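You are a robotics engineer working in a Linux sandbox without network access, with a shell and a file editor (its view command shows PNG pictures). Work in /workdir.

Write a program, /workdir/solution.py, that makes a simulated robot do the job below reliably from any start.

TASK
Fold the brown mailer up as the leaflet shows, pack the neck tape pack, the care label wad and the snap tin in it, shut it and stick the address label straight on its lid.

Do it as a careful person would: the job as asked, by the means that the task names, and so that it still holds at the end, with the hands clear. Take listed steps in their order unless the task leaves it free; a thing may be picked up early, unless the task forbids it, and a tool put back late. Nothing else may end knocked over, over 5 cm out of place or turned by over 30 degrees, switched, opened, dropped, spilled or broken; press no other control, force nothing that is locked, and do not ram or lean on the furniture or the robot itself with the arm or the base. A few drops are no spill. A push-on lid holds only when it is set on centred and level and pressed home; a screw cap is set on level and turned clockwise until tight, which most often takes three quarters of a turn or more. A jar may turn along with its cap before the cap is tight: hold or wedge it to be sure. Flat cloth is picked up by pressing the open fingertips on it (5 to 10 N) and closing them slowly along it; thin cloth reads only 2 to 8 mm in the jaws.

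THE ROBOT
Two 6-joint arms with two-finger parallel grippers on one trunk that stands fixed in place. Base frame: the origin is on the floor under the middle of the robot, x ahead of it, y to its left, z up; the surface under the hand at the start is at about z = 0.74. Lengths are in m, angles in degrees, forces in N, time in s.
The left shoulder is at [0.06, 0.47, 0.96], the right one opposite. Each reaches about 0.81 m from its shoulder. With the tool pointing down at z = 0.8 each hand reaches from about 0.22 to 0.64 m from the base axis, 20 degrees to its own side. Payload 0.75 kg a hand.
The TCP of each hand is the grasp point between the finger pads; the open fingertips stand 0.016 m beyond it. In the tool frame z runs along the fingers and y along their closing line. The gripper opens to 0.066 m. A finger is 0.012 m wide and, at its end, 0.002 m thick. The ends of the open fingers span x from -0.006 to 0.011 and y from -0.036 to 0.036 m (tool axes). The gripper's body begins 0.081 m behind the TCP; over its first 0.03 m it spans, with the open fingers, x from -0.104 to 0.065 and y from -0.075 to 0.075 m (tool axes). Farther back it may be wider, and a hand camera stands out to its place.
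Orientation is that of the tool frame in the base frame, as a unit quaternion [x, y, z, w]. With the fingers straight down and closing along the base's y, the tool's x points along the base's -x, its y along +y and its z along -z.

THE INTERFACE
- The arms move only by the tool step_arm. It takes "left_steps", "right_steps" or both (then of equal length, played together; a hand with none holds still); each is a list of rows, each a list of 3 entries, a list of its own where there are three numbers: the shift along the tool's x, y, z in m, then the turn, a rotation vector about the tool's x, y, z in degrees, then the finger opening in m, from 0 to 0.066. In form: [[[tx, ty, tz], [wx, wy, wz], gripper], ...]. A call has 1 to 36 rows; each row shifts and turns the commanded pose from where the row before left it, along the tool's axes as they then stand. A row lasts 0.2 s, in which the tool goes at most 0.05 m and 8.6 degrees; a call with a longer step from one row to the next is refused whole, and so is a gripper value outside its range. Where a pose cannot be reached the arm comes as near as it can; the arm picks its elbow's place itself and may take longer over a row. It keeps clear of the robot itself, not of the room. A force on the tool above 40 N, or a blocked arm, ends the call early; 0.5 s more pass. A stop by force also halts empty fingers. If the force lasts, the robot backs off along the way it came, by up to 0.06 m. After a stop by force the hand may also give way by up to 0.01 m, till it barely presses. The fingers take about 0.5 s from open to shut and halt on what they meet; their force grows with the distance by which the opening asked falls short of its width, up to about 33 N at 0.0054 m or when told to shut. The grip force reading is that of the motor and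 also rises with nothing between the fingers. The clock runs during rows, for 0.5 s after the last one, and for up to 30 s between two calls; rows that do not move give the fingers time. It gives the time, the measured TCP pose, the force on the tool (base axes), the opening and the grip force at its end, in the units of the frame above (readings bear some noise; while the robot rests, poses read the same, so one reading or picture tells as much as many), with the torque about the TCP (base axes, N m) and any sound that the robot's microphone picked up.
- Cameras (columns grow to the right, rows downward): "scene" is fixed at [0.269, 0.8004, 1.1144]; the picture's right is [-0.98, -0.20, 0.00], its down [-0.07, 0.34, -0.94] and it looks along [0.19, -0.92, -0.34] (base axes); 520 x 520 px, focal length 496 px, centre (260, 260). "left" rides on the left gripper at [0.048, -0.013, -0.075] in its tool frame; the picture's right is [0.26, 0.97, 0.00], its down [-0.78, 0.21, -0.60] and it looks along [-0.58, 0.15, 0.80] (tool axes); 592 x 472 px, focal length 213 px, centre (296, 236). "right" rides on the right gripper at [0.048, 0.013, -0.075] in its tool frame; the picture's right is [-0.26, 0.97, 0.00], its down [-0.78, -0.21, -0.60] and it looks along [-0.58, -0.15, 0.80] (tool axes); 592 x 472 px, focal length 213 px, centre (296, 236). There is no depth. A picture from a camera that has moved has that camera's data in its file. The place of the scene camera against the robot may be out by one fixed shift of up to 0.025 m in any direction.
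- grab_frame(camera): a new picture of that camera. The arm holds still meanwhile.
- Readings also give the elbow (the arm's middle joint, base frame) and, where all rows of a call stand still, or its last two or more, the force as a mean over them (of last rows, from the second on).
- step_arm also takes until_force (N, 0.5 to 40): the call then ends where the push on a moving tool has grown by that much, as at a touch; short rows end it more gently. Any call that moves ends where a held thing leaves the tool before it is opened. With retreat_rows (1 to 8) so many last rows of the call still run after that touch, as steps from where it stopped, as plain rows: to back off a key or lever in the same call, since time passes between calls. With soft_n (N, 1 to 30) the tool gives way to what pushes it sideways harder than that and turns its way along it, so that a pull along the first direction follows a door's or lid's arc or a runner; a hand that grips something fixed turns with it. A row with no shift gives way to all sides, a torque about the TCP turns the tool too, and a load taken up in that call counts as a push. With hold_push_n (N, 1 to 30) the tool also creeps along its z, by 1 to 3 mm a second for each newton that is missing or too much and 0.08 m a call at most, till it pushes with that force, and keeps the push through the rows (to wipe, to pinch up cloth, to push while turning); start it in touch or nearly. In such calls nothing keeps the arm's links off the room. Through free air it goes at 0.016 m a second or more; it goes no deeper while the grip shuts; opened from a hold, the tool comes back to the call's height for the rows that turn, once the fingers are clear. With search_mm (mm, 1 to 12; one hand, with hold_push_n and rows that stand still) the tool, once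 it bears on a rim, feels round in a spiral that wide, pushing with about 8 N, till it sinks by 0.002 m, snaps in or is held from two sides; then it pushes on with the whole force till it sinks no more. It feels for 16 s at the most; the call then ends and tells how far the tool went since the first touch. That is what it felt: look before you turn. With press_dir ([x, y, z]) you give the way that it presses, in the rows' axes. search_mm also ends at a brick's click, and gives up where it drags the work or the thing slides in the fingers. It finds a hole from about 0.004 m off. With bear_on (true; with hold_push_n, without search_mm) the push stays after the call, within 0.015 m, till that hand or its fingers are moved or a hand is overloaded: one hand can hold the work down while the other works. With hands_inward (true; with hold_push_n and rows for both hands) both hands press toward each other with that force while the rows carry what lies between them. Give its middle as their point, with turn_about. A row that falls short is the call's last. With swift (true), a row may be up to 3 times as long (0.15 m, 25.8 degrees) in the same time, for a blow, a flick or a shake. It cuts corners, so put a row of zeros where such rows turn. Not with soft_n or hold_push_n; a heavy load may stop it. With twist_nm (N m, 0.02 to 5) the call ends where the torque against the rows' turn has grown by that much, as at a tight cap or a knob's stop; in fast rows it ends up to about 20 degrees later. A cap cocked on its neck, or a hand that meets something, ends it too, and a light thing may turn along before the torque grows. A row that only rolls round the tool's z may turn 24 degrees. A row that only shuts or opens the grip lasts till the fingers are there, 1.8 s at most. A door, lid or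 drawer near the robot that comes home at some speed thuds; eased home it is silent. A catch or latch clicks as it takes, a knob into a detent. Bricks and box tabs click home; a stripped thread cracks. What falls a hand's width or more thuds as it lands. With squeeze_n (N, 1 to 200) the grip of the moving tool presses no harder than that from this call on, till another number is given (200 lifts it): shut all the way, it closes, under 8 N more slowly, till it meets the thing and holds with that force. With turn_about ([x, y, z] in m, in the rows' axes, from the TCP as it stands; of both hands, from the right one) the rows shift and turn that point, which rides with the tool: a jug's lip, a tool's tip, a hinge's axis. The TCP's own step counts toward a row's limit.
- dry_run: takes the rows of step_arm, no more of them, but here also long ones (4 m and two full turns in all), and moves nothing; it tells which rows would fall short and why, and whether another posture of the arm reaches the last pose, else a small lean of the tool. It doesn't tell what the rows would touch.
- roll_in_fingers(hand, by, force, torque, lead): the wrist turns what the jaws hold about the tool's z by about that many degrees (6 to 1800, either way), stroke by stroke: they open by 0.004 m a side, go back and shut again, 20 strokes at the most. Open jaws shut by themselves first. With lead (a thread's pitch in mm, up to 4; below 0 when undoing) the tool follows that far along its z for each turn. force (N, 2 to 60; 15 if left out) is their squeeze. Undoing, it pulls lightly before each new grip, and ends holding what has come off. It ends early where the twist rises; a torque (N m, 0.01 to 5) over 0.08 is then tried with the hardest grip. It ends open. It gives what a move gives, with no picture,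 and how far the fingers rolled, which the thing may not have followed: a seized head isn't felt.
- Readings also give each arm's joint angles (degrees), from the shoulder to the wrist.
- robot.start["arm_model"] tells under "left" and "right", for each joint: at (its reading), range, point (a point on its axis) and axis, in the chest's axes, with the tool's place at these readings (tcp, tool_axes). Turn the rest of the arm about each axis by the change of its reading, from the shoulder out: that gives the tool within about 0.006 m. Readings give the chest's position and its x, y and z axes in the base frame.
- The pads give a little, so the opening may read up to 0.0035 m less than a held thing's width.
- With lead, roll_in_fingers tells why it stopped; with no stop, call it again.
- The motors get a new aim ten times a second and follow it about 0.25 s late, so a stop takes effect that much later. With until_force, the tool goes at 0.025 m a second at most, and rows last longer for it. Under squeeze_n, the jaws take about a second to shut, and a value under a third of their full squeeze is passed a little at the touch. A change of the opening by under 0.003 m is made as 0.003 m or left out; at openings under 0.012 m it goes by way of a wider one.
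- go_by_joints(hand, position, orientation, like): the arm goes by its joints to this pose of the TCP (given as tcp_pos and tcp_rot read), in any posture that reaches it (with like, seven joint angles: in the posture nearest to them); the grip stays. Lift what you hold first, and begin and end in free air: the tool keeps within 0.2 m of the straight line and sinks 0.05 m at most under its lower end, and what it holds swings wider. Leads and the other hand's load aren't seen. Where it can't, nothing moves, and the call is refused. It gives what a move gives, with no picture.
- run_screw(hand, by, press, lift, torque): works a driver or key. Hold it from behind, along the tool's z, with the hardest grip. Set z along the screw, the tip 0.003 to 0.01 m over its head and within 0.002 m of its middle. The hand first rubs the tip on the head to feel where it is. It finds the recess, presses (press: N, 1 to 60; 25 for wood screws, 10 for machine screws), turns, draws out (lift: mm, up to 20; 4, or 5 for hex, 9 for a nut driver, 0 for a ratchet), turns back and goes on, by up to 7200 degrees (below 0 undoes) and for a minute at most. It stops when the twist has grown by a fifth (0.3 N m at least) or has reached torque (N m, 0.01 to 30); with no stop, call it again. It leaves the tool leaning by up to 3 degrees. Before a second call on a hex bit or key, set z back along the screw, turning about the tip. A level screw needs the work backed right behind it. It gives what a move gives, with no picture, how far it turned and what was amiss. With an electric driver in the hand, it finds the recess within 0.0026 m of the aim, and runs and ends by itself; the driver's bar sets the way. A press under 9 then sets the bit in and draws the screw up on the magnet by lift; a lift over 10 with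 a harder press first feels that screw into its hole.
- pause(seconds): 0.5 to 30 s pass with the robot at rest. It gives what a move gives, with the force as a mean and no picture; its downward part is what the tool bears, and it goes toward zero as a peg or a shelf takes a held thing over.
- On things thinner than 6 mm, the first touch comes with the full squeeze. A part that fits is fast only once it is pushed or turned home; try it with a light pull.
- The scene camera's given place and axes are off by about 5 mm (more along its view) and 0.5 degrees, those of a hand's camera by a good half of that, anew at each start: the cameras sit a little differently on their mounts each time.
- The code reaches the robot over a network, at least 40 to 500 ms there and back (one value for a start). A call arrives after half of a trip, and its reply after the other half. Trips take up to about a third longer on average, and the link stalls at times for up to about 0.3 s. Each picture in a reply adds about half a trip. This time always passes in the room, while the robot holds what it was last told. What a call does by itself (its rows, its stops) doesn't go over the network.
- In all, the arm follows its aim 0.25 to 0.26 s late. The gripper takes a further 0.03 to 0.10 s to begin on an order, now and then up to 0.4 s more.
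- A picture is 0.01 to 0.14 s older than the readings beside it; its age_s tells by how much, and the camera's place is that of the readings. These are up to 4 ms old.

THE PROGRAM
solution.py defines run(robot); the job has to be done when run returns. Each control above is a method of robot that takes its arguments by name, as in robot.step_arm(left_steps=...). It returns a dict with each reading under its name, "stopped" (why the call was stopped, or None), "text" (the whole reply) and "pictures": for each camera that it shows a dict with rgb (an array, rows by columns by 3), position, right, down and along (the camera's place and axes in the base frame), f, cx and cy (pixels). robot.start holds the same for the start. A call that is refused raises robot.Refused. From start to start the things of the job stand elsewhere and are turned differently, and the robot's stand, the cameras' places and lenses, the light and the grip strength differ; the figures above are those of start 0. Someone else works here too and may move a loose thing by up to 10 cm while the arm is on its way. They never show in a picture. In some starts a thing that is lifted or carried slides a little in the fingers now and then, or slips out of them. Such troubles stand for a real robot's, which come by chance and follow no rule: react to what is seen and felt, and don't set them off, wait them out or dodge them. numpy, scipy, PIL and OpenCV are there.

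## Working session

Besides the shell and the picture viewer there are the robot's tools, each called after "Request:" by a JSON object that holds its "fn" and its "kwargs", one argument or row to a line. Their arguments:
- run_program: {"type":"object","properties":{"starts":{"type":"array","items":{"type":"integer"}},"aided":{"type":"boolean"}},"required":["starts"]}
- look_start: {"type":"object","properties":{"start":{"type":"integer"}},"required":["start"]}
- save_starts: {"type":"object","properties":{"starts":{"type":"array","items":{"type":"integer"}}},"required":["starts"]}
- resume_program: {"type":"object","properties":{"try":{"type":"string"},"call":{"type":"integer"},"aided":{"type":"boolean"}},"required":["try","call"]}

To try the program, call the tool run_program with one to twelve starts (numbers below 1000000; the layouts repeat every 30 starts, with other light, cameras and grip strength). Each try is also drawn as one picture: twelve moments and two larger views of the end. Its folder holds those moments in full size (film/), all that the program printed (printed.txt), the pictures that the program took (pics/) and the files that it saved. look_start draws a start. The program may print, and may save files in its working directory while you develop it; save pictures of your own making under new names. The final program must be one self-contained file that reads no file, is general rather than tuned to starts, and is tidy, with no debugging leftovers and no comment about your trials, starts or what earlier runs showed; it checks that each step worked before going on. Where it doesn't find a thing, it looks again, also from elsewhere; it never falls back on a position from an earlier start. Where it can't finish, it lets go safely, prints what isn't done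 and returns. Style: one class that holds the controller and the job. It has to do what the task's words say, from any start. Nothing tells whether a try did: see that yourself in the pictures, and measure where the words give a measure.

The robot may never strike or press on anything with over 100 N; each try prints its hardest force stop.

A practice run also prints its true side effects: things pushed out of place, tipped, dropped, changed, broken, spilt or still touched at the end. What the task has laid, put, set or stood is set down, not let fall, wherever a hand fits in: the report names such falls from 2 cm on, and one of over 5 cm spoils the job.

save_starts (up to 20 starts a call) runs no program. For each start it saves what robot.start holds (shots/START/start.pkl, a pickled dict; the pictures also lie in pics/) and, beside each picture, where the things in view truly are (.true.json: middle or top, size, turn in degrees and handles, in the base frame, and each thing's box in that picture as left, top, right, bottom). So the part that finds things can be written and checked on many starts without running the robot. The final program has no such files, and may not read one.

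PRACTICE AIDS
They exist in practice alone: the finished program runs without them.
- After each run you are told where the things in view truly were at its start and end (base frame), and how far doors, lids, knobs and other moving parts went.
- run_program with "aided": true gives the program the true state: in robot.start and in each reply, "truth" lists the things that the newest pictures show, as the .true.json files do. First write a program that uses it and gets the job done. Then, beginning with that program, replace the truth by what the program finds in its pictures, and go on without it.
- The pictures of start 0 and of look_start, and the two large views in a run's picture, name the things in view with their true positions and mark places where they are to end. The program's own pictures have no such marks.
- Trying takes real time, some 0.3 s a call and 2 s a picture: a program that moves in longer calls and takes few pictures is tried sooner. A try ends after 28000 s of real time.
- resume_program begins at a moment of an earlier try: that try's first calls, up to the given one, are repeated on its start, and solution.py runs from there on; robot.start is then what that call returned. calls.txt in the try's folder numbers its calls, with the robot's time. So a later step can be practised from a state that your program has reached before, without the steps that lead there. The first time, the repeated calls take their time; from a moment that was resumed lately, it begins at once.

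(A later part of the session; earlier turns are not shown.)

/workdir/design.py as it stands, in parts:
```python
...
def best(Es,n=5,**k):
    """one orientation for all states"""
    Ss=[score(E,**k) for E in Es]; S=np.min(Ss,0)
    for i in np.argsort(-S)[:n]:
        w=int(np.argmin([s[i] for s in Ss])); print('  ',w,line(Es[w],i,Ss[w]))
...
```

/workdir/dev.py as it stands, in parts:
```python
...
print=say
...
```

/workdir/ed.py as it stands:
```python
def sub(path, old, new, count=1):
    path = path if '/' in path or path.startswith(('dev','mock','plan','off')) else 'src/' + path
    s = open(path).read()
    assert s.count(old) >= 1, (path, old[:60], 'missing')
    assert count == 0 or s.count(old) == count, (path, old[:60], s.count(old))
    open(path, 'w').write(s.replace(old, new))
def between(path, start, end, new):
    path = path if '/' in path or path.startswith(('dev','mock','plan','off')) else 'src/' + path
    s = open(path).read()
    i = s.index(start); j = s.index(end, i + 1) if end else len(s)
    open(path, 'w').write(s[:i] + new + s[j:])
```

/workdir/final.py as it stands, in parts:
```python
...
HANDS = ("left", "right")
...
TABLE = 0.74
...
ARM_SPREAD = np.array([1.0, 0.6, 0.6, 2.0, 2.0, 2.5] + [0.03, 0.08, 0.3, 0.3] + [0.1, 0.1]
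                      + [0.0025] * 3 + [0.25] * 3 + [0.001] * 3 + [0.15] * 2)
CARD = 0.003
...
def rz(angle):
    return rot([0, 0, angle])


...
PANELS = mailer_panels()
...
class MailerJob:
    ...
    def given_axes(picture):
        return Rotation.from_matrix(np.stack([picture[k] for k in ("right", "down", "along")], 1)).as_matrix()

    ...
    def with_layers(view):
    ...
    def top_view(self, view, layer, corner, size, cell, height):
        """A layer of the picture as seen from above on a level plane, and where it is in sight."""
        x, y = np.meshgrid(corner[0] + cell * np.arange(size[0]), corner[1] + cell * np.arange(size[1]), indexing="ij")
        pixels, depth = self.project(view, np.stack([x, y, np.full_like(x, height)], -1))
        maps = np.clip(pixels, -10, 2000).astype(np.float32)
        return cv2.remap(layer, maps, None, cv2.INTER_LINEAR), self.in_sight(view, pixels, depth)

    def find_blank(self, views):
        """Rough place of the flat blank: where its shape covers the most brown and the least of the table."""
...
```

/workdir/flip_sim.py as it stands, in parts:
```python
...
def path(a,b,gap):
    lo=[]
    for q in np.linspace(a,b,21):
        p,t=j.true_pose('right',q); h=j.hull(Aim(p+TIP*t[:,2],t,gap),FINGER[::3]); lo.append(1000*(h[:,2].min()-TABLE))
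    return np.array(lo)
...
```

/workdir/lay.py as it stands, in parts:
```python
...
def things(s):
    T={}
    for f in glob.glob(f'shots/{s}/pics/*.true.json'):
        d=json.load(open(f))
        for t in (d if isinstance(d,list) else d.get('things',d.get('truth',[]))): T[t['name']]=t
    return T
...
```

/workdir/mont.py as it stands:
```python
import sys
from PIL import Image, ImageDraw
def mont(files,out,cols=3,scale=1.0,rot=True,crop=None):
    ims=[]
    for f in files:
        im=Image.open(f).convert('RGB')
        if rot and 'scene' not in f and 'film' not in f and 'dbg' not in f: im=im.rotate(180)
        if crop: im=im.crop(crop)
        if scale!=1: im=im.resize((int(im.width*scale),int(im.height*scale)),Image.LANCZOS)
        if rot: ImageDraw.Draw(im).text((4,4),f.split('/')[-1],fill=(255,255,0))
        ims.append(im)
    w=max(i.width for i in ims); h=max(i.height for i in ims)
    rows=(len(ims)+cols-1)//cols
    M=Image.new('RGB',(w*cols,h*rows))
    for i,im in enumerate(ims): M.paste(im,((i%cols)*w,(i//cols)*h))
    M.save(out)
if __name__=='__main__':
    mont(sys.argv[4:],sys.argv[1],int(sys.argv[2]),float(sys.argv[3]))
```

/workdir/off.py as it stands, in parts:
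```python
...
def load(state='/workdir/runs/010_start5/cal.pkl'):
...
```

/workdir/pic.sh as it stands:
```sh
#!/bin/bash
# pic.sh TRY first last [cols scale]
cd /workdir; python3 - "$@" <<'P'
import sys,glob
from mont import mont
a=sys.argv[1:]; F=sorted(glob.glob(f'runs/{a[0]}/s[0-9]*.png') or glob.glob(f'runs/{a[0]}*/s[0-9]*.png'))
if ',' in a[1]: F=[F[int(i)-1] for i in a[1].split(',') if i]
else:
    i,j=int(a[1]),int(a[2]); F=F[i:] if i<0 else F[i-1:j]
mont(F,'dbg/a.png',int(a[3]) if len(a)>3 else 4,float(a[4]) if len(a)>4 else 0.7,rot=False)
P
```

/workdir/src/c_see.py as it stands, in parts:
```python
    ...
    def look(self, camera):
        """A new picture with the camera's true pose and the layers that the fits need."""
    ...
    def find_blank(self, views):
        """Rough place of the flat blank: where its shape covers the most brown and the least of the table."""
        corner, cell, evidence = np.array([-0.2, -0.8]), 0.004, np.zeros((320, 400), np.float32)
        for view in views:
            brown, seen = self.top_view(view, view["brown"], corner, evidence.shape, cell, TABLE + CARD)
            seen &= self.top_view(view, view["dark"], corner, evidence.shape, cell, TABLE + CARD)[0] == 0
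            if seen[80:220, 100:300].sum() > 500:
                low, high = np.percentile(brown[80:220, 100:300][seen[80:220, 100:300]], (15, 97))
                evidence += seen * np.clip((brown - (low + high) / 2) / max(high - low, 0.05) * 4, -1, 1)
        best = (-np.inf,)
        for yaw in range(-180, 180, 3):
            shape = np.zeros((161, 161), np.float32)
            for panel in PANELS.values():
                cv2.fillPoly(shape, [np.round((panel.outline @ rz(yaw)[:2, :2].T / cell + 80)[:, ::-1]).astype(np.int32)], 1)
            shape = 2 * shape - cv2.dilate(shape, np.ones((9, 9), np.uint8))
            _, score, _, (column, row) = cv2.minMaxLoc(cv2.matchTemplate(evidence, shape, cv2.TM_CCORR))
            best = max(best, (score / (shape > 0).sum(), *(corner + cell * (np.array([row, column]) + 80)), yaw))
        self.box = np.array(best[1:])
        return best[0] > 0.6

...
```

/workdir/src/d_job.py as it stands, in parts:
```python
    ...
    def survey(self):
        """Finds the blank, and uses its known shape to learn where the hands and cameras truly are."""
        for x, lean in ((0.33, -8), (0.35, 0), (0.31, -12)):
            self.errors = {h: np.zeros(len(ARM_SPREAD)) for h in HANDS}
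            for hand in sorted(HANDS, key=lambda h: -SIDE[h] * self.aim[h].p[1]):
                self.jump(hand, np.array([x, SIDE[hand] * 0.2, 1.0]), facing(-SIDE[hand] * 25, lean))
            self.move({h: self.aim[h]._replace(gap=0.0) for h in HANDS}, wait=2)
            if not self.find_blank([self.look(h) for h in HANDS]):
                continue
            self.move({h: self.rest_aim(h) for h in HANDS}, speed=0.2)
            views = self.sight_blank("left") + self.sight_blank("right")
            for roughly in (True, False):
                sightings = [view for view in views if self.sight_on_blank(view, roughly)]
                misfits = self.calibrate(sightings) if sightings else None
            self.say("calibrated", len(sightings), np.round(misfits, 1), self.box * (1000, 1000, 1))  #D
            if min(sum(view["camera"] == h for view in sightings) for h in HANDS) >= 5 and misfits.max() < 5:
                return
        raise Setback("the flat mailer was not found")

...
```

```bash
cd /workdir; python3 - <<'P'
from mont import mont
d='runs/112_start72/pics/'
mont([d+x for x in ('000_scene.png','004_left.png','005_right.png','010_left.png')],'dbg/a.png',2,1.0,rot=False)
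P
cat runs/112_start72/trace.txt | cut -c1-200; cat runs/112_start72/printed.txt | head -30; cat src/b1_arm.py | head -120
```

```text
1 t2 jump>pin_command lx0 [329.1 203.2 255.9] F[-6  6 -4] g66.0 
2 t3 jump>pin_command rx0 [ 331.9 -197.1  246.3] F[7 7 1] g66.0 
3 t4 find_everything>survey lx3 [329.5 202.5 255.1] F[ 4 -5  2] g0.0 rx3 [ 331.1 -197.9  246.3] F[-2 -2 -1] g0.0 
6 t6 find_everything>survey lx5 [ -42.4 -243.7  240.8] F[ 7 -3  1] g65.7 rx5 [179.6 440.6 239.3] F[6 3 2] g65.7 
7 t14 sight_blank>travel lx32 [101.7  49.3 201.2] F[-4  9 -1] g0.0 
9 t16 sight_blank>travel lx6 [ 91.6 -20.7 109.7] F[ 0 -1  2] g0.0 
11 t19 sight_blank>travel lx11 [38.4 41.1 69.8] F[-7  9  1] g0.0 
13 t21 sight_blank>travel lx9 [ 19.6 100.5  99. ] F[ 2  0 -5] g0.0 
15 t29 sight_blank>travel lx36 [ 1.5 63.  81.1] F[-9 10  1] g0.0 
16 t31 sight_blank>travel lx5 [-0.2 60.2 79.6] F[-5  5  2] g0.0 
18 t32 survey>sight_blank lx3 [ -0.5  58.4 179.3] F[-3  5 -5] g0.0 
19 t37 retire>travel lx23 [ -44.6 -243.8  238.1] F[ 6 -4  2] g65.7 
20 t38 survey>sight_blank rx2 [180.1 443.6 189.2] F[1 1 3] g65.7 
21 t40 retire>travel rx3 [180.7 441.9 238.9] F[ 1 -1 -4] g65.7 
class MailerJob:
    def __init__(self, robot):
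        self.robot = robot
        self.reading = robot.start
        self.shoulder = {h: np.array(robot.start["arm_model"][h]["point"][1]) + robot.start["chest position"]
                         for h in HANDS}
        self.errors = {h: np.zeros(len(ARM_SPREAD)) for h in HANDS}
        self.mount, self.command, self.aim, self.planned = {}, {}, {}, {}
        self.slack = {h: np.zeros(6) for h in HANDS}
        self.trim = {h: np.zeros((2, 6)) for h in HANDS}
        for h in HANDS:
            p, turn = self.read_pose(h)
            picture = robot.start["pictures"][h]
            self.mount[h] = (turn.T @ (picture["position"] - p), turn.T @ self.given_axes(picture))
            self.take_over(h, OPEN)
        self.box = np.zeros(3)
        self.angles = dict.fromkeys(PANELS, 0.0)
        self.places, self.white, self.way_back = {}, {}, {}
        self.clicks, self.adrift = 0, set()
        self.rehearsal = None
        self.prepare_model()
        self.map_room()

    # ---------------------------------------------------------------- kinematics

    def chain(self, hand, q):
        """Joint axes, points on them, and the TCP's place and axes for these joint angles."""
        s, shoulder = -SIDE[hand], self.shoulder[hand]
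        waist = rz(s * q[0])
        upper = waist @ ry(q[1])
        fore = upper @ ry(q[2])
        elbow = shoulder + upper @ UPPER_ARM
        wrist = elbow + fore[:, 2] * FOREARM
        pitch = fore @ rz(s * q[3]) @ ry(q[4])
        turn = pitch @ rz(s * q[5])
        axes = np.array([s * UP, upper[:, 1], upper[:, 1], s * fore[:, 2], pitch[:, 1], s * turn[:, 2]])
        return axes, np.array([shoulder, shoulder, elbow, wrist, wrist, wrist]), wrist + turn[:, 2] * HAND, turn

    def solve(self, hand, p, turn, near=None):
        """Joint angles that put the TCP at one pose or many; out of reach the elbow comes out straight."""
        x, y, z = np.moveaxis(p - turn[..., 2] * HAND - self.shoulder[hand], -1, 0)
        upper, offset = np.linalg.norm(UPPER_ARM), np.arctan2(UPPER_ARM[0], UPPER_ARM[2])
        bend = np.arccos(np.clip((x * x + y * y + z * z - upper ** 2 - FOREARM ** 2) / (2 * upper * FOREARM), -1, 1))
        lean = np.arctan2(np.hypot(x, y), z) - np.arctan2(FOREARM * np.sin(bend), upper + FOREARM * np.cos(bend))
        waist = np.arctan2(y, x)
        m = Rotation.from_euler("ZY", np.stack([waist, lean + bend], -1)).inv().as_matrix() @ turn
        wrist = [np.arctan2(m[..., 1, 2], m[..., 0, 2]), np.arccos(np.clip(m[..., 2, 2], -1, 1)),
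                 np.arctan2(m[..., 2, 1], -m[..., 2, 0])]
        s = -SIDE[hand]
        q = np.degrees(np.stack([waist, lean - offset, bend + offset, *wrist], -1)) * (s, 1, 1, s, 1, s)
        if near is None:
            return q
        return min(q, wrap(q * (1, 1, 1, 1, -1, 1) + (0, 0, 0, 180, 0, 180)), key=lambda q: abs(wrap(q - near)).sum())

    def ease(self, hand, tips, turns):
        """How many degrees the arm keeps from its joint stops, a straight elbow and a straight wrist at these poses."""
        q = self.solve(hand, tips - TIP * turns[..., 2], turns)
        q -= self.joint_errors(hand, np.median(q.reshape(-1, 6), 0), self.errors[hand])
        return np.minimum(q - EASY[:, 0], EASY[:, 1] - q).min(-1)

    def load(self, hand, q):
        """The torque that the arm's own weight puts on each joint."""
        axes, points, _, turn = self.chain(hand, q)
        masses = ((1, 0.8, 0.25 * points[1] + 0.75 * points[2]), (2, 0.75, (points[2] + points[3]) / 2),
                  (4, 0.75, points[3] + 0.085 * turn[:, 2]))
        torque = np.zeros(6)
        for last, mass, middle in masses:
            arm = middle - points
            torque[:last + 1] += (9.8 * mass * (arm[:, 0] * axes[:, 1] - arm[:, 1] * axes[:, 0]))[:last + 1]
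        return torque

    def joint_errors(self, hand, q, errors):
        torque = self.load(hand, q)
        shift = errors[:6].copy()
        shift[1:5] += errors[6:10] * torque[1:5]
        shift[3:5] += errors[10:12] * np.tanh(torque[3:5] / 0.05)
        return shift

    def true_pose(self, hand, q, errors=None):
        """Where the TCP truly is at these joint readings."""
        errors = self.errors[hand] if errors is None else errors
        p, turn = self.chain(hand, q + self.joint_errors(hand, q, errors))[2:]
        tilt = rot([*errors[21:23], 0])
        return self.shoulder[hand] + errors[18:21] + tilt @ (p - self.shoulder[hand]), tilt @ turn

    def joints_for(self, hand, tip, turn, near=None):
        """The joint readings at which the fingertips truly stand there, or None. Just out of reach the tool leans."""
        errors = self.errors[hand]
        back = rot([*errors[21:23], 0]).T
        tip, turn = back @ (tip - self.shoulder[hand] - errors[18:21]), back @ turn
        for lean in range(15):
            leant = rot(lean * unit(np.cross(turn[:, 2], tip))) @ turn
            q = self.solve(hand, self.shoulder[hand] + tip - TIP * leant[:, 2], leant, near)
            q = q - self.joint_errors(hand, q, errors)
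            if np.all((q > RANGES[:, 0]) & (q < RANGES[:, 1])):
                return q
        return None

    def read_pose(self, hand):
        turn = Rotation.from_quat(self.reading[f"{hand}_tcp_rot"]).as_matrix()
        return np.array(self.reading[f"{hand}_tcp_pos"]), turn

    def joints(self, hand):
        coarse = np.delete(self.reading[f"{hand}_joint angles"], 2)
        fine = self.solve(hand, *self.read_pose(hand), coarse)
        return coarse if abs(fine - coarse).max() > 1 else (fine + coarse) / 2

    def tip(self, hand):
        """The true place of the fingertips and the tool's axes."""
        if self.rehearsal is not None:
            return self.aim[hand][:2]
        p, turn = self.true_pose(hand, self.joints(hand))
        return p + TIP * turn[:, 2], turn

    # ---------------------------------------------------------------- motion

    def send(self, rows, **options):
        if self.rehearsal is None:
            self.reading = self.robot.step_arm(**{f"{hand}_steps": steps for hand, steps in rows.items()}, **options)
            self.clicks += self.reading["text"].count("click")
```

View /workdir/dbg/a.png

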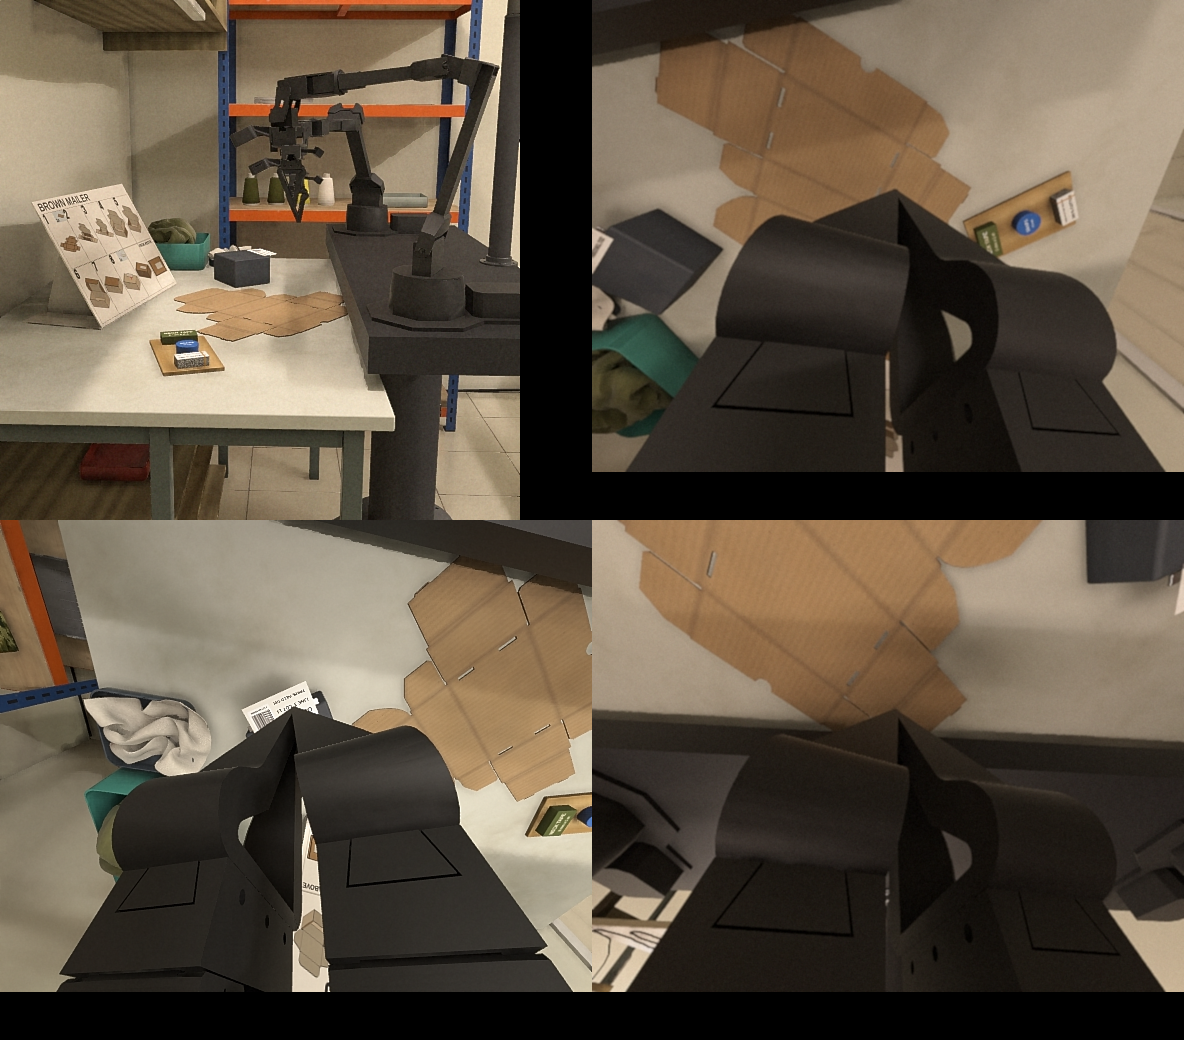

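```bash
cd /workdir; cat runs/112_start72/pics/004_left.json; cat > t_fb.py <<'P'
import json,glob,numpy as np,cv2,sys
from off import load
g,j=load('/workdir/runs/112_start76/cal.pkl')
def rd(p):
    m=json.load(open(p[:-4]+'.json')); v={k:np.array(x) if isinstance(x,list) else x for k,x in m.items()}
    v['rgb']=cv2.imread(p)[...,::-1]; v['pose']=(v['position'],j.given_axes(v)); return j.with_layers(v)
if __name__=='__main__':
    d='runs/112_start72/pics/'
    for names in (('004_left','005_right'),('004_left','005_right','000_left','000_right'),('004_left','005_right','000_scene'),('000_scene',),('000_left','000_right')):
        ok=j.find_blank([rd(d+n+'.png') for n in names]); print(names,ok,j.box)
P
python3 t_fb.py; python3 -c "
import lay
for s in range(30):
    t=lay.things(s); m=t['brown mailer']; print(s,m['centre'],round(m['yaw']+90))"
```

```text
{"position": [0.293, 0.2055, 1.0919], "right": [0.1724, 0.984, 0.0446], "down": [0.8626, -0.1727, 0.4754], "along": [0.4755, -0.0435, -0.8786], "f": 212.8, "cx": 296.0, "cy": 236.0, "age_s": 0.038}('004_left', '005_right') True [   0.4    0.1 -162. ]
('004_left', '005_right', '000_left', '000_right') True [  0.3   0.1 -39. ]
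('004_left', '005_right', '000_scene') True [  0.3   0.1 -39. ]
('000_scene',) True [  0.3   0.1 -39. ]
('000_left', '000_right') True [  0.3   0.1 -39. ]
0 [0.345, -0.038, 0.741] 5
1 [0.312, 0.146, 0.741] -24
2 [0.309, 0.042, 0.741] -15
3 [0.351, 0.088, 0.741] 19
4 [0.327, 0.123, 0.741] -5
5 [0.35, 0.013, 0.741] 0
6 [0.31, -0.037, 0.741] -3
7 [0.296, -0.088, 0.741] 14
8 [0.306, -0.032, 0.741] 4
9 [0.392, 0.172, 0.741] 25
10 [0.319, 0.017, 0.741] -9
11 [0.353, 0.158, 0.741] 30
12 [0.319, 0.144, 0.741] -38
13 [0.312, -0.04, 0.741] -18
14 [0.308, 0.073, 0.741] -10
15 [0.356, 0.131, 0.741] 27
16 [0.312, -0.06, 0.741] 10
17 [0.351, 0.128, 0.741] 19
18 [0.345, 0.059, 0.741] 13
19 [0.324, 0.077, 0.741] 10Traceback (most recent call last):
  File "<string>", line 4, in <module>
    t=lay.things(s); m=t['brown mailer']; print(s,m['centre'],round(m['yaw']+90))
                       ~^^^^^^^^^^^^^^^^
KeyError: 'brown mailer'
```

```bash
cd /workdir; cat > t_fb2.py <<'P'
from t_fb import *
import lay,os,re
def scores(views,true):
    s=j; TABLE,CARD,PANELS,rz=g['TABLE'],g['CARD'],g['PANELS'],g['rz']
    corner, cell, evidence = np.array([-0.2, -0.8]), 0.004, np.zeros((320, 400), np.float32)
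    for view in views:
        brown, seen = s.top_view(view, view["brown"], corner, evidence.shape, cell, TABLE + CARD)
        seen &= s.top_view(view, view["dark"], corner, evidence.shape, cell, TABLE + CARD)[0] == 0
        if seen[80:220, 100:300].sum() > 500:
            low, high = np.percentile(brown[80:220, 100:300][seen[80:220, 100:300]], (15, 97))
            evidence += seen * np.clip((brown - (low + high) / 2) / max(high - low, 0.05) * 4, -1, 1)
    L=[]
    for yaw in range(-180, 180, 3):
        shape = np.zeros((161, 161), np.float32)
        for panel in PANELS.values():
            cv2.fillPoly(shape, [np.round((panel.outline @ rz(yaw)[:2, :2].T / cell + 80)[:, ::-1]).astype(np.int32)], 1)
        shape = 2 * shape - cv2.dilate(shape, np.ones((9, 9), np.uint8))
        _, score, _, (column, row) = cv2.minMaxLoc(cv2.matchTemplate(evidence, shape, cv2.TM_CCORR))
        L.append((score / (shape > 0).sum(), *(corner + cell * (np.array([row, column]) + 80)), yaw))
    L=np.array(L); good=abs(L[:,3]-true[2])<20; b=L[good][L[good][:,0].argmax()]
    return f"{b[0]:.2f}/{L[~good,0].max():.2f} ({1000*(b[1]-true[0]):4.0f},{1000*(b[2]-true[1]):4.0f},{b[3]-true[2]:3.0f})"
seen=set()
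for d in sorted(glob.glob('runs/1*_start*/'))[::-1]:
    st=int(re.search(r'start(\d+)',d)[1])
    if st in seen or not os.path.exists(d+'pics/004_left.png') or not os.path.exists(d+'pics/005_right.png') or not os.path.exists(d+'pics/000_scene.png'): continue
    seen.add(st); m=lay.things(st%30)['brown mailer']; true=(*m['centre'][:2],m['yaw']+90)
    V={n:rd(d+'pics/'+n+'.png') for n in ('004_left','005_right','000_left','000_right','000_scene')}
    print(st,V['000_scene']['position'],*[scores([V[n] for n in names],true) for names in (('004_left','005_right'),('004_left','005_right','000_scene'),('004_left','005_right','000_left','000_right'),V)],sep=' | ')
P
python3 t_fb2.py
```

```text
76 | [ 0.3 -0.8  1.2] | 1.43/1.21 (  20,   4, -4) | 2.30/1.98 (   4,  20,  2) | 2.63/2.09 (  16,   8, -4) | 3.42/2.88 (  12,  12, -4)
72 | [0.3 1.7 1.2] | 1.14/1.16 (  -3, -16,  2) | 2.17/1.84 (   9, -24, -1) | 2.60/2.20 (   5, -12, -1) | 3.57/2.89 (   9, -16, -1)
70 | [ 0.2 -0.7  1.1] | 1.15/1.05 (  -3,  27,  3) | 1.91/1.67 (   1,  43,  0) | 2.42/2.04 (   1,   3, -3) | 2.96/2.64 (   1,  27,  0)
67 | [ 0.4 -0.8  1.2] | 1.46/1.29 ( -20,  24, -2) | 2.43/2.00 ( -12,  12, -2) | 2.55/2.16 ( -20,  24, -2) | 3.50/2.87 ( -16,  16, -2)
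65 | [ 0.2 -0.8  1.1] | 0.99/0.84 ( -14,  -1, -3) | 1.69/1.52 ( -10,  -1, -3) | 1.95/1.56 (  14, -13, -3) | 2.58/2.23 (  14, -13, -3)
64 | [0.1 0.9 1.1] | 1.38/1.21 ( -15,   9,  2) | 2.13/1.89 ( -11,  -3, -1) | 2.65/2.17 ( -15,   5,  2) | 3.40/2.87 ( -11,   1,  2)
63 | [ 0.4 -0.8  1.3] | 1.51/1.19 ( -15, -12,  2) | 2.17/1.84 ( -15,   4, -1) | 2.79/2.24 ( -11, -16,  2) | 3.44/2.86 ( -11, -12,  2)
61 | [ 0.2 -0.7  1.2] | 1.18/1.10 (   8,   2,  3) | 2.08/1.87 (   8,  26,  3) | 2.27/2.04 (   8,   6,  3) | 3.16/2.84 (   8,  18,  0)
60 | [ 0.1 -0.8  1.1] | 1.31/1.09 (   3,   6,  1) | 2.13/1.73 (   3,  10,  1) | 2.91/2.39 (  -1,   6,  1) | 3.70/2.94 (  -1,  10,  1)
49 | [ 0.3 -0.8  1.2] | 1.23/1.10 ( -12,   7,  2) | 2.09/1.79 (  -4,  23,  2) | 2.33/2.03 (  -8,   7,  2) | 3.24/2.74 (  -4,  19,  2)
46 | [0.1 0.7 1.2] | 0.91/1.10 (  12,   4, -1) | 1.98/1.79 (  12,  -8, -1) | 2.32/2.09 (   8,   8, -4) | 3.33/2.75 (   8,  -4, -1)
40 | [ 0.1 -0.7  1.1] | 1.13/1.04 (  -3,  31,  0) | 1.96/1.74 (   1,  31,  3) | 2.43/2.14 (   5,  -1, -3) | 3.18/2.84 (   1,  23,  3)
36 | [0.2 1.1 1.3] | 1.12/1.21 (  10,   1, -3) | 2.00/1.87 (   6, -39,  0) | 2.34/1.95 (   6,   9, -3) | 3.13/2.68 (   6,  -3,  0)
34 | [ 0.3 -0.7  1.2] | 1.41/1.24 ( -15,  13,  2) | 2.53/2.00 (  -7,  13, -1) | 2.58/2.12 ( -11,  13,  2) | 3.71/2.92 (  -7,   9,  2)
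32 | [ 0.2 -0.9  1.1] | 1.50/1.22 (  11,   6, -3) | 2.29/2.03 (   3,  18,  0) | 2.58/2.13 (   7,   6, -3) | 3.42/2.94 (   3,  14, -3)
8 | [ 0.2 -1.1  1.4] | 1.25/1.18 ( -18,  16, -1) | 2.18/1.95 (  -2,  28, -1) | 2.15/1.85 ( -18,  16, -1) | 3.01/2.65 (  -2,  20, -1)
7 | [ 0.2 -0.8  1.2] | 1.38/1.26 ( -28,  24, -2) | 2.35/1.99 (   4,  12,  1) | 2.60/2.36 ( -24,  24, -5) | 3.53/3.11 (   0,  12,  1)
6 | [0.2 0.8 1. ] | 1.47/1.25 (  10,   1, -3) | 2.31/2.01 (   6,  -7, -3) | 2.92/2.44 (   6,   5, -3) | 3.74/3.18 (   6,  -3, -3)
5 | [ 0.2 -0.8  1.1] | 1.11/0.91 (  -6,  -1, -3) | 1.74/1.58 (  -6,  11, -3) | 2.12/1.72 (  10,  -9, -3) | 2.71/2.35 (  10,  -5, -3)
13 | [ 0.1 -0.8  1.2] | 0.96/0.93 (  -8,  -0,  0) | 1.78/1.59 (   8,  24,  0) | 2.17/1.95 (  40, -20, -3) | 2.86/2.63 (  12,  -4,  6)
10 | [0.3 0.9 1.2] | 0.96/0.96 (  -3,  31,  0) | 1.87/1.56 (   1, -29,  0) | 2.26/1.95 (  -3,   3, -3) | 3.14/2.62 (   1,  -1, -3)
0 | [0.3 0.8 1.1] | 1.23/1.01 (   3,   6,  1) | 2.01/1.81 (   3, -38,  1) | 2.90/2.33 (   3,   6,  1) | 3.61/3.03 (   3,   2,  1)
```

```bash
cd /workdir; python3 - <<'P'
from ed import sub
sub('src/d_job.py','''            self.errors = {h: np.zeros(len(ARM_SPREAD)) for h in HANDS}
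            for hand in sorted''','''            self.errors = {h: np.zeros(len(ARM_SPREAD)) for h in HANDS}
            views = [self.look(h) for h in HANDS]
            for hand in sorted''')
sub('src/d_job.py','''self.find_blank([self.look(h) for h in HANDS])''','''self.find_blank(views + [self.look(h) for h in HANDS])''')
sub('src/d_job.py','''np.round(misfits, 1), self.box''','''misfits, self.box''')
sub('src/c_see.py','''        return best[0] > 0.6''','''        return best[0] > 0.3 * len(views)''')
P
grep -n "MARK packed" -A60 runs/112_start74/out.txt | cut -c1-260; sed -n '/^549 /,$p' runs/112_start74/trace.txt | head -50 | cut -c1-200
```

```text
201:MARK packed call 549 t 1141.0
202-    shift [316.9 -31.1  -7.8] [350.  60.   5.] bow [ 0. -0.  0.]
203-    pinch front wall 2.4
204-[561] see box [0.349, 0.059, 0.741] 3 t0 F=91? B=90? L=-30? T=62? lfe=90 lbe=90? rfe=90 rbe=90? lo=90 lt=89 li=90 ro=90 rt=88 ri=91 lw=95 rw=94 | l[-26.4 192.  169.2] F[ 7 -2 -2] r[ -15.6 -188.7  172.1] F[2 0 4]
205-      fit 1.18 [349.7  58.9   3.8] {}
206-    STAGE 'shut_and_label') [349.7  58.9   3.8] ('left ease', 17)
207-[569] drawn l[  2.5  35.1 126. ] F[ 8 -7  0] r[ 11.3 -90.6  66.7] F[ 3  3 17]
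208-[570] over l[  8.8  34.9 178.6] F[-7  7 -2] r[ 11.2 -90.7  66.7] F[ 2  2 17]
209-[571] shutting l[-21.7  33.7 120.9] F[ 5 -6  1] r[ 11.2 -90.5  66.7] F[ 2  4 16]
210-    aim [-20.   34.  118.9] 0.06252852594498941 0.0623
211-[572] shutting l[-17.9  34.5  99.7] F[ 1 -8  2] r[ 11.2 -90.5  66.7] F[ 2  4 16]
212-    aim [-16.2  34.  101.4] 0.042897298448241805 0.043
213-[573] shutting l[-22.9  34.4  81.7] F[-2  0  8] r[ 11.2 -90.5  66.7] F[ 1  3 16]
214-    aim [-24.  34.  84.] 0.04517409844385854 0.0442
215-[574] shutting l[-36.   36.2  73.7] F[-2  7  6] r[ 11.1 -90.5  66.7] F[ 1  3 16]
216-    aim [-40.2  34.   73.4] 0.062 0.0605
217-[575] shutting l[-37.   35.6  77.1] F[-6 13 28] r[ 11.6 -90.9  66.7] F[ 3  4 15]
218-    aim [-41.8  34.   66. ] 0.062 0.0626
219-[583] see box [0.347, 0.056, 0.741] 4 t0 F=90? B=91? L=78? T=100? lfe=90 lbe=90? rfe=90 rbe=90? lo=90 lt=89 li=90 ro=90 rt=88 ri=91 lw=95 rw=94 | l[-14.9 191.5 171.6] F[ 6 -2 -2] r[ -18.4 -187.4  170.3] F[ 6  5 -2]
220-      fit 1.08 [347.6  56.3   4.1] {'lid': 79.9, 'tuck': 94.5, 'left wing': 88.6, 'right wing': 88.7}
221-    SETBACK the lid did not stay shut
222-[591] see box [0.347, 0.056, 0.741] 4 t0 F=90? B=91? L=78? T=100? lfe=90 lbe=90? rfe=90 rbe=90? lo=90 lt=89 li=90 ro=90 rt=88 ri=91 lw=95 rw=94 | l[-19.7 188.5 172.2] F[ 8 -2 -2] r[ -20.6 -189.3  170.7] F[ 6  6 -2]
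223-      fit 1.16 [347.8  56.3   4.2] {'lid': 79.9, 'tuck': 95.0}
224-    STAGE 'shut_and_label') [347.8  56.3   4.2] ('left ease', 19)
225-[602] drawn l[ -1.8  32.8 123.6] F[ 1 -2 -4] r[ 11.6 -91.5  66.9] F[ 2  4 16]
226-[603] over l[  6.6  35.  161.2] F[ 0 -1  2] r[ 11.3 -91.8  66.6] F[ 2  3 16]
227-[604] shutting l[-20.1  33.5 116.5] F[ 7 -8 -2] r[ 11.2 -91.6  66.7] F[ 1  4 17]
228-    aim [-20.   34.  118.9] 0.06252852594498941 0.0629
229-[605] shutting l[-16.   37.4  95. ] F[ 6 -7 -2] r[ 11.3 -91.5  67.1] F[ 2  3 16]
230-    aim [-16.2  34.  101.4] 0.042897298448241805 0.0428
231-[606] shutting l[-17.6  35.8  94.4] F[-4  8 30] r[ 11.3 -91.8  66.5] F[ 3  4 14]
232-    aim [-24.  34.  84.] 0.04517409844385854 0.0444
233-[607] shutting l[-26.5  31.2  89.5] F[ 2  8 19] r[ 10.5 -91.1  67. ] F[ 2  5 15]
234-    aim [-40.2  34.   73.4] 0.062 0.0609
235-[608] shutting l[-26.5  31.9  85. ] F[10  0 28] r[ 10.4 -91.1  67. ] F[ 2  6 15]
236-    aim [-41.8  34.   66. ] 0.062 0.0603
237-[616] see box [0.331, 0.054, 0.741] 12 t0 F=90? B=91? L=78? T=100? lfe=90? lbe=90 rfe=90 rbe=90? lo=90 lt=89 li=90 ro=90 rt=88 ri=91 lw=96 rw=94 | l[ 22.  190.2 167.6] F[ 6 -2 -2] r[ -30.  -187.4  169.7] F[ 6  4 -2]
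238-      fit 0.96 [331.   53.8  11.6] {'lid': 71.8, 'tuck': 94.4, 'left wing': 90.1, 'right wing': 90.0}
239-    SETBACK the lid did not stay shut
240-[624] see box [0.331, 0.054, 0.741] 12 t0 F=90? B=91? L=78? T=100? lfe=90 lbe=90? rfe=90 rbe=90? lo=90 lt=89 li=90 ro=90 rt=88 ri=91 lw=96 rw=94 | l[-19.2 189.1 170.6] F[ 6 -3 -1] r[ -21.2 -189.1  171.3] F[-7 -3  0]
241-      fit 1.15 [331.   53.5  12.2] {'lid': 79.9, 'tuck': 94.8}
242-    STAGE 'shut_and_label') [331.   53.5  12.2] ('left ease', 11)
243-[633] drawn l[ -2.6  32.8 122.9] F[ 0 -1 -4] r[ 11.3 -90.6  66.8] F[ 0  3 18]
244-[634] over l[  6.2  36.6 163. ] F[1 0 2] r[ 11.2 -90.6  66.8] F[ 2  4 16]
245-[635] shutting l[-20.2  33.8 119.8] F[ 7 -8 -1] r[ 11.2 -90.6  66.8] F[ 0  3 18]
246-    aim [-20.   34.  118.9] 0.06252852594498941 0.0622
247-[636] shutting l[-12.9  38.   94. ] F[ 3 -6  1] r[ 11.  -90.6  66.8] F[ 1  3 17]
248-    aim [-16.2  34.  101.4] 0.042897298448241805 0.0431
249-[637] shutting l[-13.9  34.3  94.4] F[-4 10 24] r[ 11.2 -90.8  66.6] F[ 1  4 16]
250-    aim [-24.  34.  84.] 0.04517409844385854 0.0449
251-[638] shutting l[-26.   29.9  88.7] F[ 2 11 21] r[  9.4 -89.5  66.6] F[ 1  4 16]
252-    aim [-40.2  34.   73.4] 0.062 0.0602
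253-[639] shutting l[-25.7  29.8  84.2] F[ 9  3 34] r[  9.4 -89.5  66.6] F[ 0  4 17]
254-    aim [-41.8  34.   66. ] 0.062 0.0602
255-[647] see box [0.315, 0.049, 0.741] 20 t0 F=90? B=91? L=78? T=100? lfe=90? lbe=90 rfe=90 rbe=90? lo=90 lt=89 li=90 ro=90 rt=90 ri=89 lw=95 rw=94 | l[ 23.3 186.6 174.3] F[ 4 -4 -1] r[ -28.8 -185.1  168.4] F[ 7  5 -2]
256-      fit 0.97 [314.7  47.9  20.1] {'lid': 69.9, 'tuck': 94.8, 'left wing': 90.4, 'right wing': 90.0}
257-    SETBACK the lid did not stay shut
258-[655] see box [0.315, 0.049, 0.741] 20 t0 F=90? B=91? L=78? T=100? lfe=90 lbe=90? rfe=90 rbe=90? lo=90 lt=89 li=90 ro=90 rt=90 ri=89 lw=95 rw=94 | l[-18.6 189.2 170.6] F[ 5 -6 -4] r[ -21.6 -190.1  169.3] F[-8 -2 -1]
259-      fit 1.14 [315.2  48.3  20.8] {'lid': 80.3, 'tuck': 94.5}
260-    shift [315.2  48.3  20.8] [360.  40.   5.] bow [0. 0. 0.]
261-  STOP 659 step_arm stopped in row 2 (right hand): the force on the tool passed its limit at 46 N (the readings are from after the
```

```bash
cd /workdir; ls runs/112_start74/*.png | tail -32 | tr '\n' ' '; cat src/g_pack.py; grep -n "def let_up" -A14 src/*.py
```

```text
runs/112_start74/s057.png runs/112_start74/s058.png runs/112_start74/s059.png runs/112_start74/s060.png runs/112_start74/s061.png runs/112_start74/s062.png runs/112_start74/s063.png runs/112_start74/s064.png runs/112_start74/s065.png runs/112_start74/s066.png runs/112_start74/s067.png runs/112_start74/s068.png runs/112_start74/s069.png runs/112_start74/s070.png runs/112_start74/s071.png runs/112_start74/s072.png runs/112_start74/s073.png runs/112_start74/s074.png runs/112_start74/s075.png runs/112_start74/s076.png runs/112_start74/s077.png runs/112_start74/s078.png runs/112_start74/s079.png runs/112_start74/s080.png runs/112_start74/s081.png runs/112_start74/s082.png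 runs/112_start74/s083.png runs/112_start74/s084.png runs/112_start74/s085.png runs/112_start74/s086.png runs/112_start74/s087.png runs/112_start74/s088.png 
    # ---------------------------------------------------------------- packing

    @staticmethod
    def item_grip(lean, gap=0.0):
        """The fingers astride an item, in the item's frame: the origin under its middle, x along it."""
        return pose((2, 0, 6.5), facing(0, lean), gap)

    def item_aim(self, name):
        """The lean and aim at which the left hand takes an item most easily, across its width."""
        place, (length, width, _) = self.places[name], THINGS[name].size
        foot = (*place[:2], TABLE + self.ground(name, place))
        headings = np.arange(0, 360, 30) if length == width else place[2] + np.array([0, 180])
        grips = [(lean, moved(self.item_grip(lean, min(66, width + 22)), rz(heading), foot))
                 for lean in (17, 6, 28) for heading in headings]
        return max(grips, key=lambda grip: min(self.comfort("left", grip[1], drawn_back(grip[1], 0.07)), 30)
                   - 1.2 * abs(grip[0] - 17))

    def holds(self, name):
        return self.rehearsal is not None or 1000 * self.reading["left_finger_gap"] > THINGS[name].size[1] / 2

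    def pick(self, name):
        """Takes an item, following it if it is moved meanwhile. Returns the lean of the grip, or None."""
        lean, aim = self.item_aim(name)
        if self.rehearsal is not None:
            self.elsewhere += [aim, drawn_back(aim, 0.07)]
            return lean
        self.travel("left", drawn_back(aim, 0.07)._replace(gap=OPEN))
        for height, most in ((0.03, 0.02), (0.0, 0.006)):
            self.settle("left", within=0.002)
            gone = self.spot("left", name)
            if gone > most:
                self.move({"left": shifted(self.aim["left"], UP * 0.04)})
                if gone == np.inf:
                    self.locate("left", name)
                return None
            place, heading = self.places[name], np.degrees(np.arctan2(*aim.turn[1::-1, 2]))
            heading += 0 if name == "snap tin" else wrap(place[2] - heading, 180)
            aim = moved(self.item_grip(lean, 1000 * aim.gap), rz(heading), (*place[:2], TABLE + self.ground(name, place)))
            self.move({"left": drawn_back(aim, height)}, speed=0.05)
        gap = self.grip("left", 0, wait=6, squeeze_n=14)
        self.say("held", name, lean, gap)  #D
        if not self.holds(name):
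            self.grip("left", 66, squeeze_n=200)
        self.way_back["left"] = [shifted(self.aim["left"], UP * 0.09), self.aim["left"]]
        self.move({"left": shifted(self.aim["left"], UP * 0.07)}, speed=0.06)
        return lean if self.aim["left"].gap == 0 and self.holds(name) else None

    def stow(self, name, lean):
        """Sets the item down in the box, tilted so that the hand clears lid and side wall. Returns False if it slips out."""
        (berth, tilt), (length, width, _) = BERTHS[name], THINGS[name].size
        turn, corner = rx(tilt) @ ry(min(0, lean - 17)), np.array([-length, -np.sign(tilt) * width, 0]) / 2000
        ahead = np.interp(lean, (17, 28), (0.005, 0.012))
        down = moved(self.item_grip(lean), turn, corner - turn @ corner + (ahead, berth / 1000, CARD))
        over = shifted(down, down.turn[:, 2] * 0.085 / down.turn[2, 2] * (0.4, 1, 1))
        self.reach("left", pose((-20, 160, 100), facing(-10, 20)), speed=0.15)
        for aim, speed in ((over, 0.1), (drawn_back(down, 0.03), 0.05), (drawn_back(down, 0.012), 0.04)):
            if not self.holds(name):
                return False
            self.play("left", aim, speed=speed)
        self.settle("left")
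        self.play("left", pushing(down, 0, 0, -2), speed=0.02, free=False, wait=1)
        self.snap("down", "left", "right")  #D
        self.grip("left", width + 8, squeeze_n=200)
        self.play("left", drawn_back(down, 0.02)._replace(gap=None), speed=0.03)
        self.play("left", over._replace(gap=None), speed=0.08)
        return True

    def packed(self, name):
        """Looks where the box is now, and whether the item lies in it."""
        if self.rehearsal is not None:
            return True
        self.reach("left", pose((-25, 25, 130), facing(0, 22), 66))
        self.glance(HANDS)
        place = self.find([self.look("left")], name, self.box, 0.09)
        if place is not None: self.say("in box", name, 1000 * self.to_box(np.r_[place[:2], 0])[:2], round(wrap(place[2] - self.box[2], 180)))  #D
        return place is not None and self.ground(name, place) == CARD

    def pack_item(self, name):
        for _ in range(7):
            lean = self.pick(name)
            stowed = lean is not None and self.stow(name, lean)
            self.way_back.clear()
            if lean is None:
                continue
            if self.packed(name):
                return
            if self.seek("left", name):
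                return self.check(stowed, f"the {name} was dropped and not found again")
        raise Setback(f"the {name} could not be put in the box")

    def pack(self):
        self.stand_by("right")
        for name in [name for name in BERTHS if name in self.places]:
            self.pack_item(name)
            self.places = {other: place for other, place in self.places.items() if other != name}
        self.observe()
src/b2_room.py:26:    def let_up(self, *hands, back=0.06):
src/b2_room.py-27-        self.move({h: pushing(shifted(self.aim[h], UP * 0.006), 0, 0, 0) for h in hands}, speed=0.02, free=False)
src/b2_room.py-28-        self.move({h: drawn_back(self.aim[h], back) for h in hands})
src/b2_room.py-29-
src/b2_room.py-30-    def riding(self, aim, panel, angles):
src/b2_room.py-31-        """Where an aim on the flat blank goes with its panel."""
src/b2_room.py-32-        return moved(aim, *self.folded(angles)[panel])
src/b2_room.py-33-
src/b2_room.py-34-    def on_panel(self, hand, panel):
src/b2_room.py-35-        """The aim on the flat blank that the hand has now, if it rides with this panel."""
src/b2_room.py-36-        turn, shift = self.folded(self.angles, self.box)[panel]
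src/b2_room.py-37-        return self.placed(moved(self.aim[hand], turn.T, -turn.T @ shift - UP * TABLE), SIDE[hand], np.zeros(3))
src/b2_room.py-38-
src/b2_room.py-39-    @staticmethod
src/b2_room.py-40-    def hull(aim, fingers=FINGER[FINGER[:, 2] < -0.025], body=GRIPPER_BODY):
```

```bash
cd /workdir; ./pic.sh 112_start74 65,66,67,68,69,70 0 3 0.9; sed -n 180,200p runs/112_start74/out.txt | cut -c1-230; cat runs/112_start74/printed.txt | tail -20 | cut -c1-400
```

```text
      fit 1.19 [317.1 -29.9  -8.2] {}
[500] find neck tape pack [1.0, 0.8] [314.4 -75.5 171.9] err [ 2.4  0.5 -0.1] (0.751, 0, 0)
    in box neck tape pack [  3.8 -45.5] 0
[503] find care label wad [1.0, 0.37] [427.2 441.4 112.8] err [-1.8  2.4  0.8] (0.757, 0, 0)
[506] find care label wad [0.93, 0.38] [427.2 441.1 112.8] err [-1.8  2.1  0.8] (0.757, 0, 0)
    held care label wad 17 27.3
[517] down l[ 2.5 49.7 12.4] F[-2 -2  8] r[ -18.2 -192.1  171.1] F[0 0 0]
[523] see box [0.315, -0.031, 0.741] -8 t0 F=90 B=90 L=-31 T=62 lfe=90 lbe=90 rfe=90? rbe=90? lo=90 lt=89 li=90 ro=90? rt=88? ri=91? lw=95 rw=94? | l[-25.5  26.3 129.8] F[  4 -11  -1] r[ -18.4 -191.7  171.1] F[0 0 0]
      fit 1.1 [317.3 -30.3  -8.2] {}
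[524] find care label wad [1.0, 1.0] [324.4  20.1 171.5] err [2.4 0.1 0.5] (0.752, 0, 0)
    in box care label wad [-0.2 50.9] 0
[527] find snap tin [0.96, 0.89] [363.7 424.6   6.6] err [-0.3  2.6 78.6] (0.757, 0, 0)
[529] find snap tin [0.85, 0.82] [362.6 423.1 -25.3] err [-1.4  1.1 46.7] (0.757, 0, 0)
    held snap tin 17 41.9
[538] down l[6.6 4.7 9.2] F[-4  9  4] r[ -18.2 -191.8  171.5] F[0 0 0]
[544] see box [0.315, -0.031, 0.741] -8 t0 F=90 B=90 L=-31 T=62 lfe=90 lbe=90 rfe=90? rbe=90? lo=90 lt=89 li=90 ro=90? rt=88? ri=91? lw=95 rw=94? | l[-25.   26.2 129.7] F[  3 -11  -1] r[ -18.8 -190.7  171.5] F[0 0 0]
      fit 1.1 [316.7 -31.2  -7.9] {}
[545] find snap tin [1.0, 0.7] [323.7 -26.7  -3.4] err [  1.7  -0.7 -74.4] (0.752, 0, 0)
    in box snap tin [6.3 5.4] 5
[549] see box [0.315, -0.031, 0.741] -8 t0 F=90? B=90? L=-31? T=62? lfe=90 lbe=90? rfe=90 rbe=90? lo=90 lt=89 li=90 ro=90 rt=88 ri=91 lw=95 rw=94 | l[-19.4 190.  171.5] F[ 6 -5 -3] r[ -20.3 -191.1  170.5] F[ 5  3 -1]
      fit 1.24 [316.9 -31.1  -7.8] {}
```

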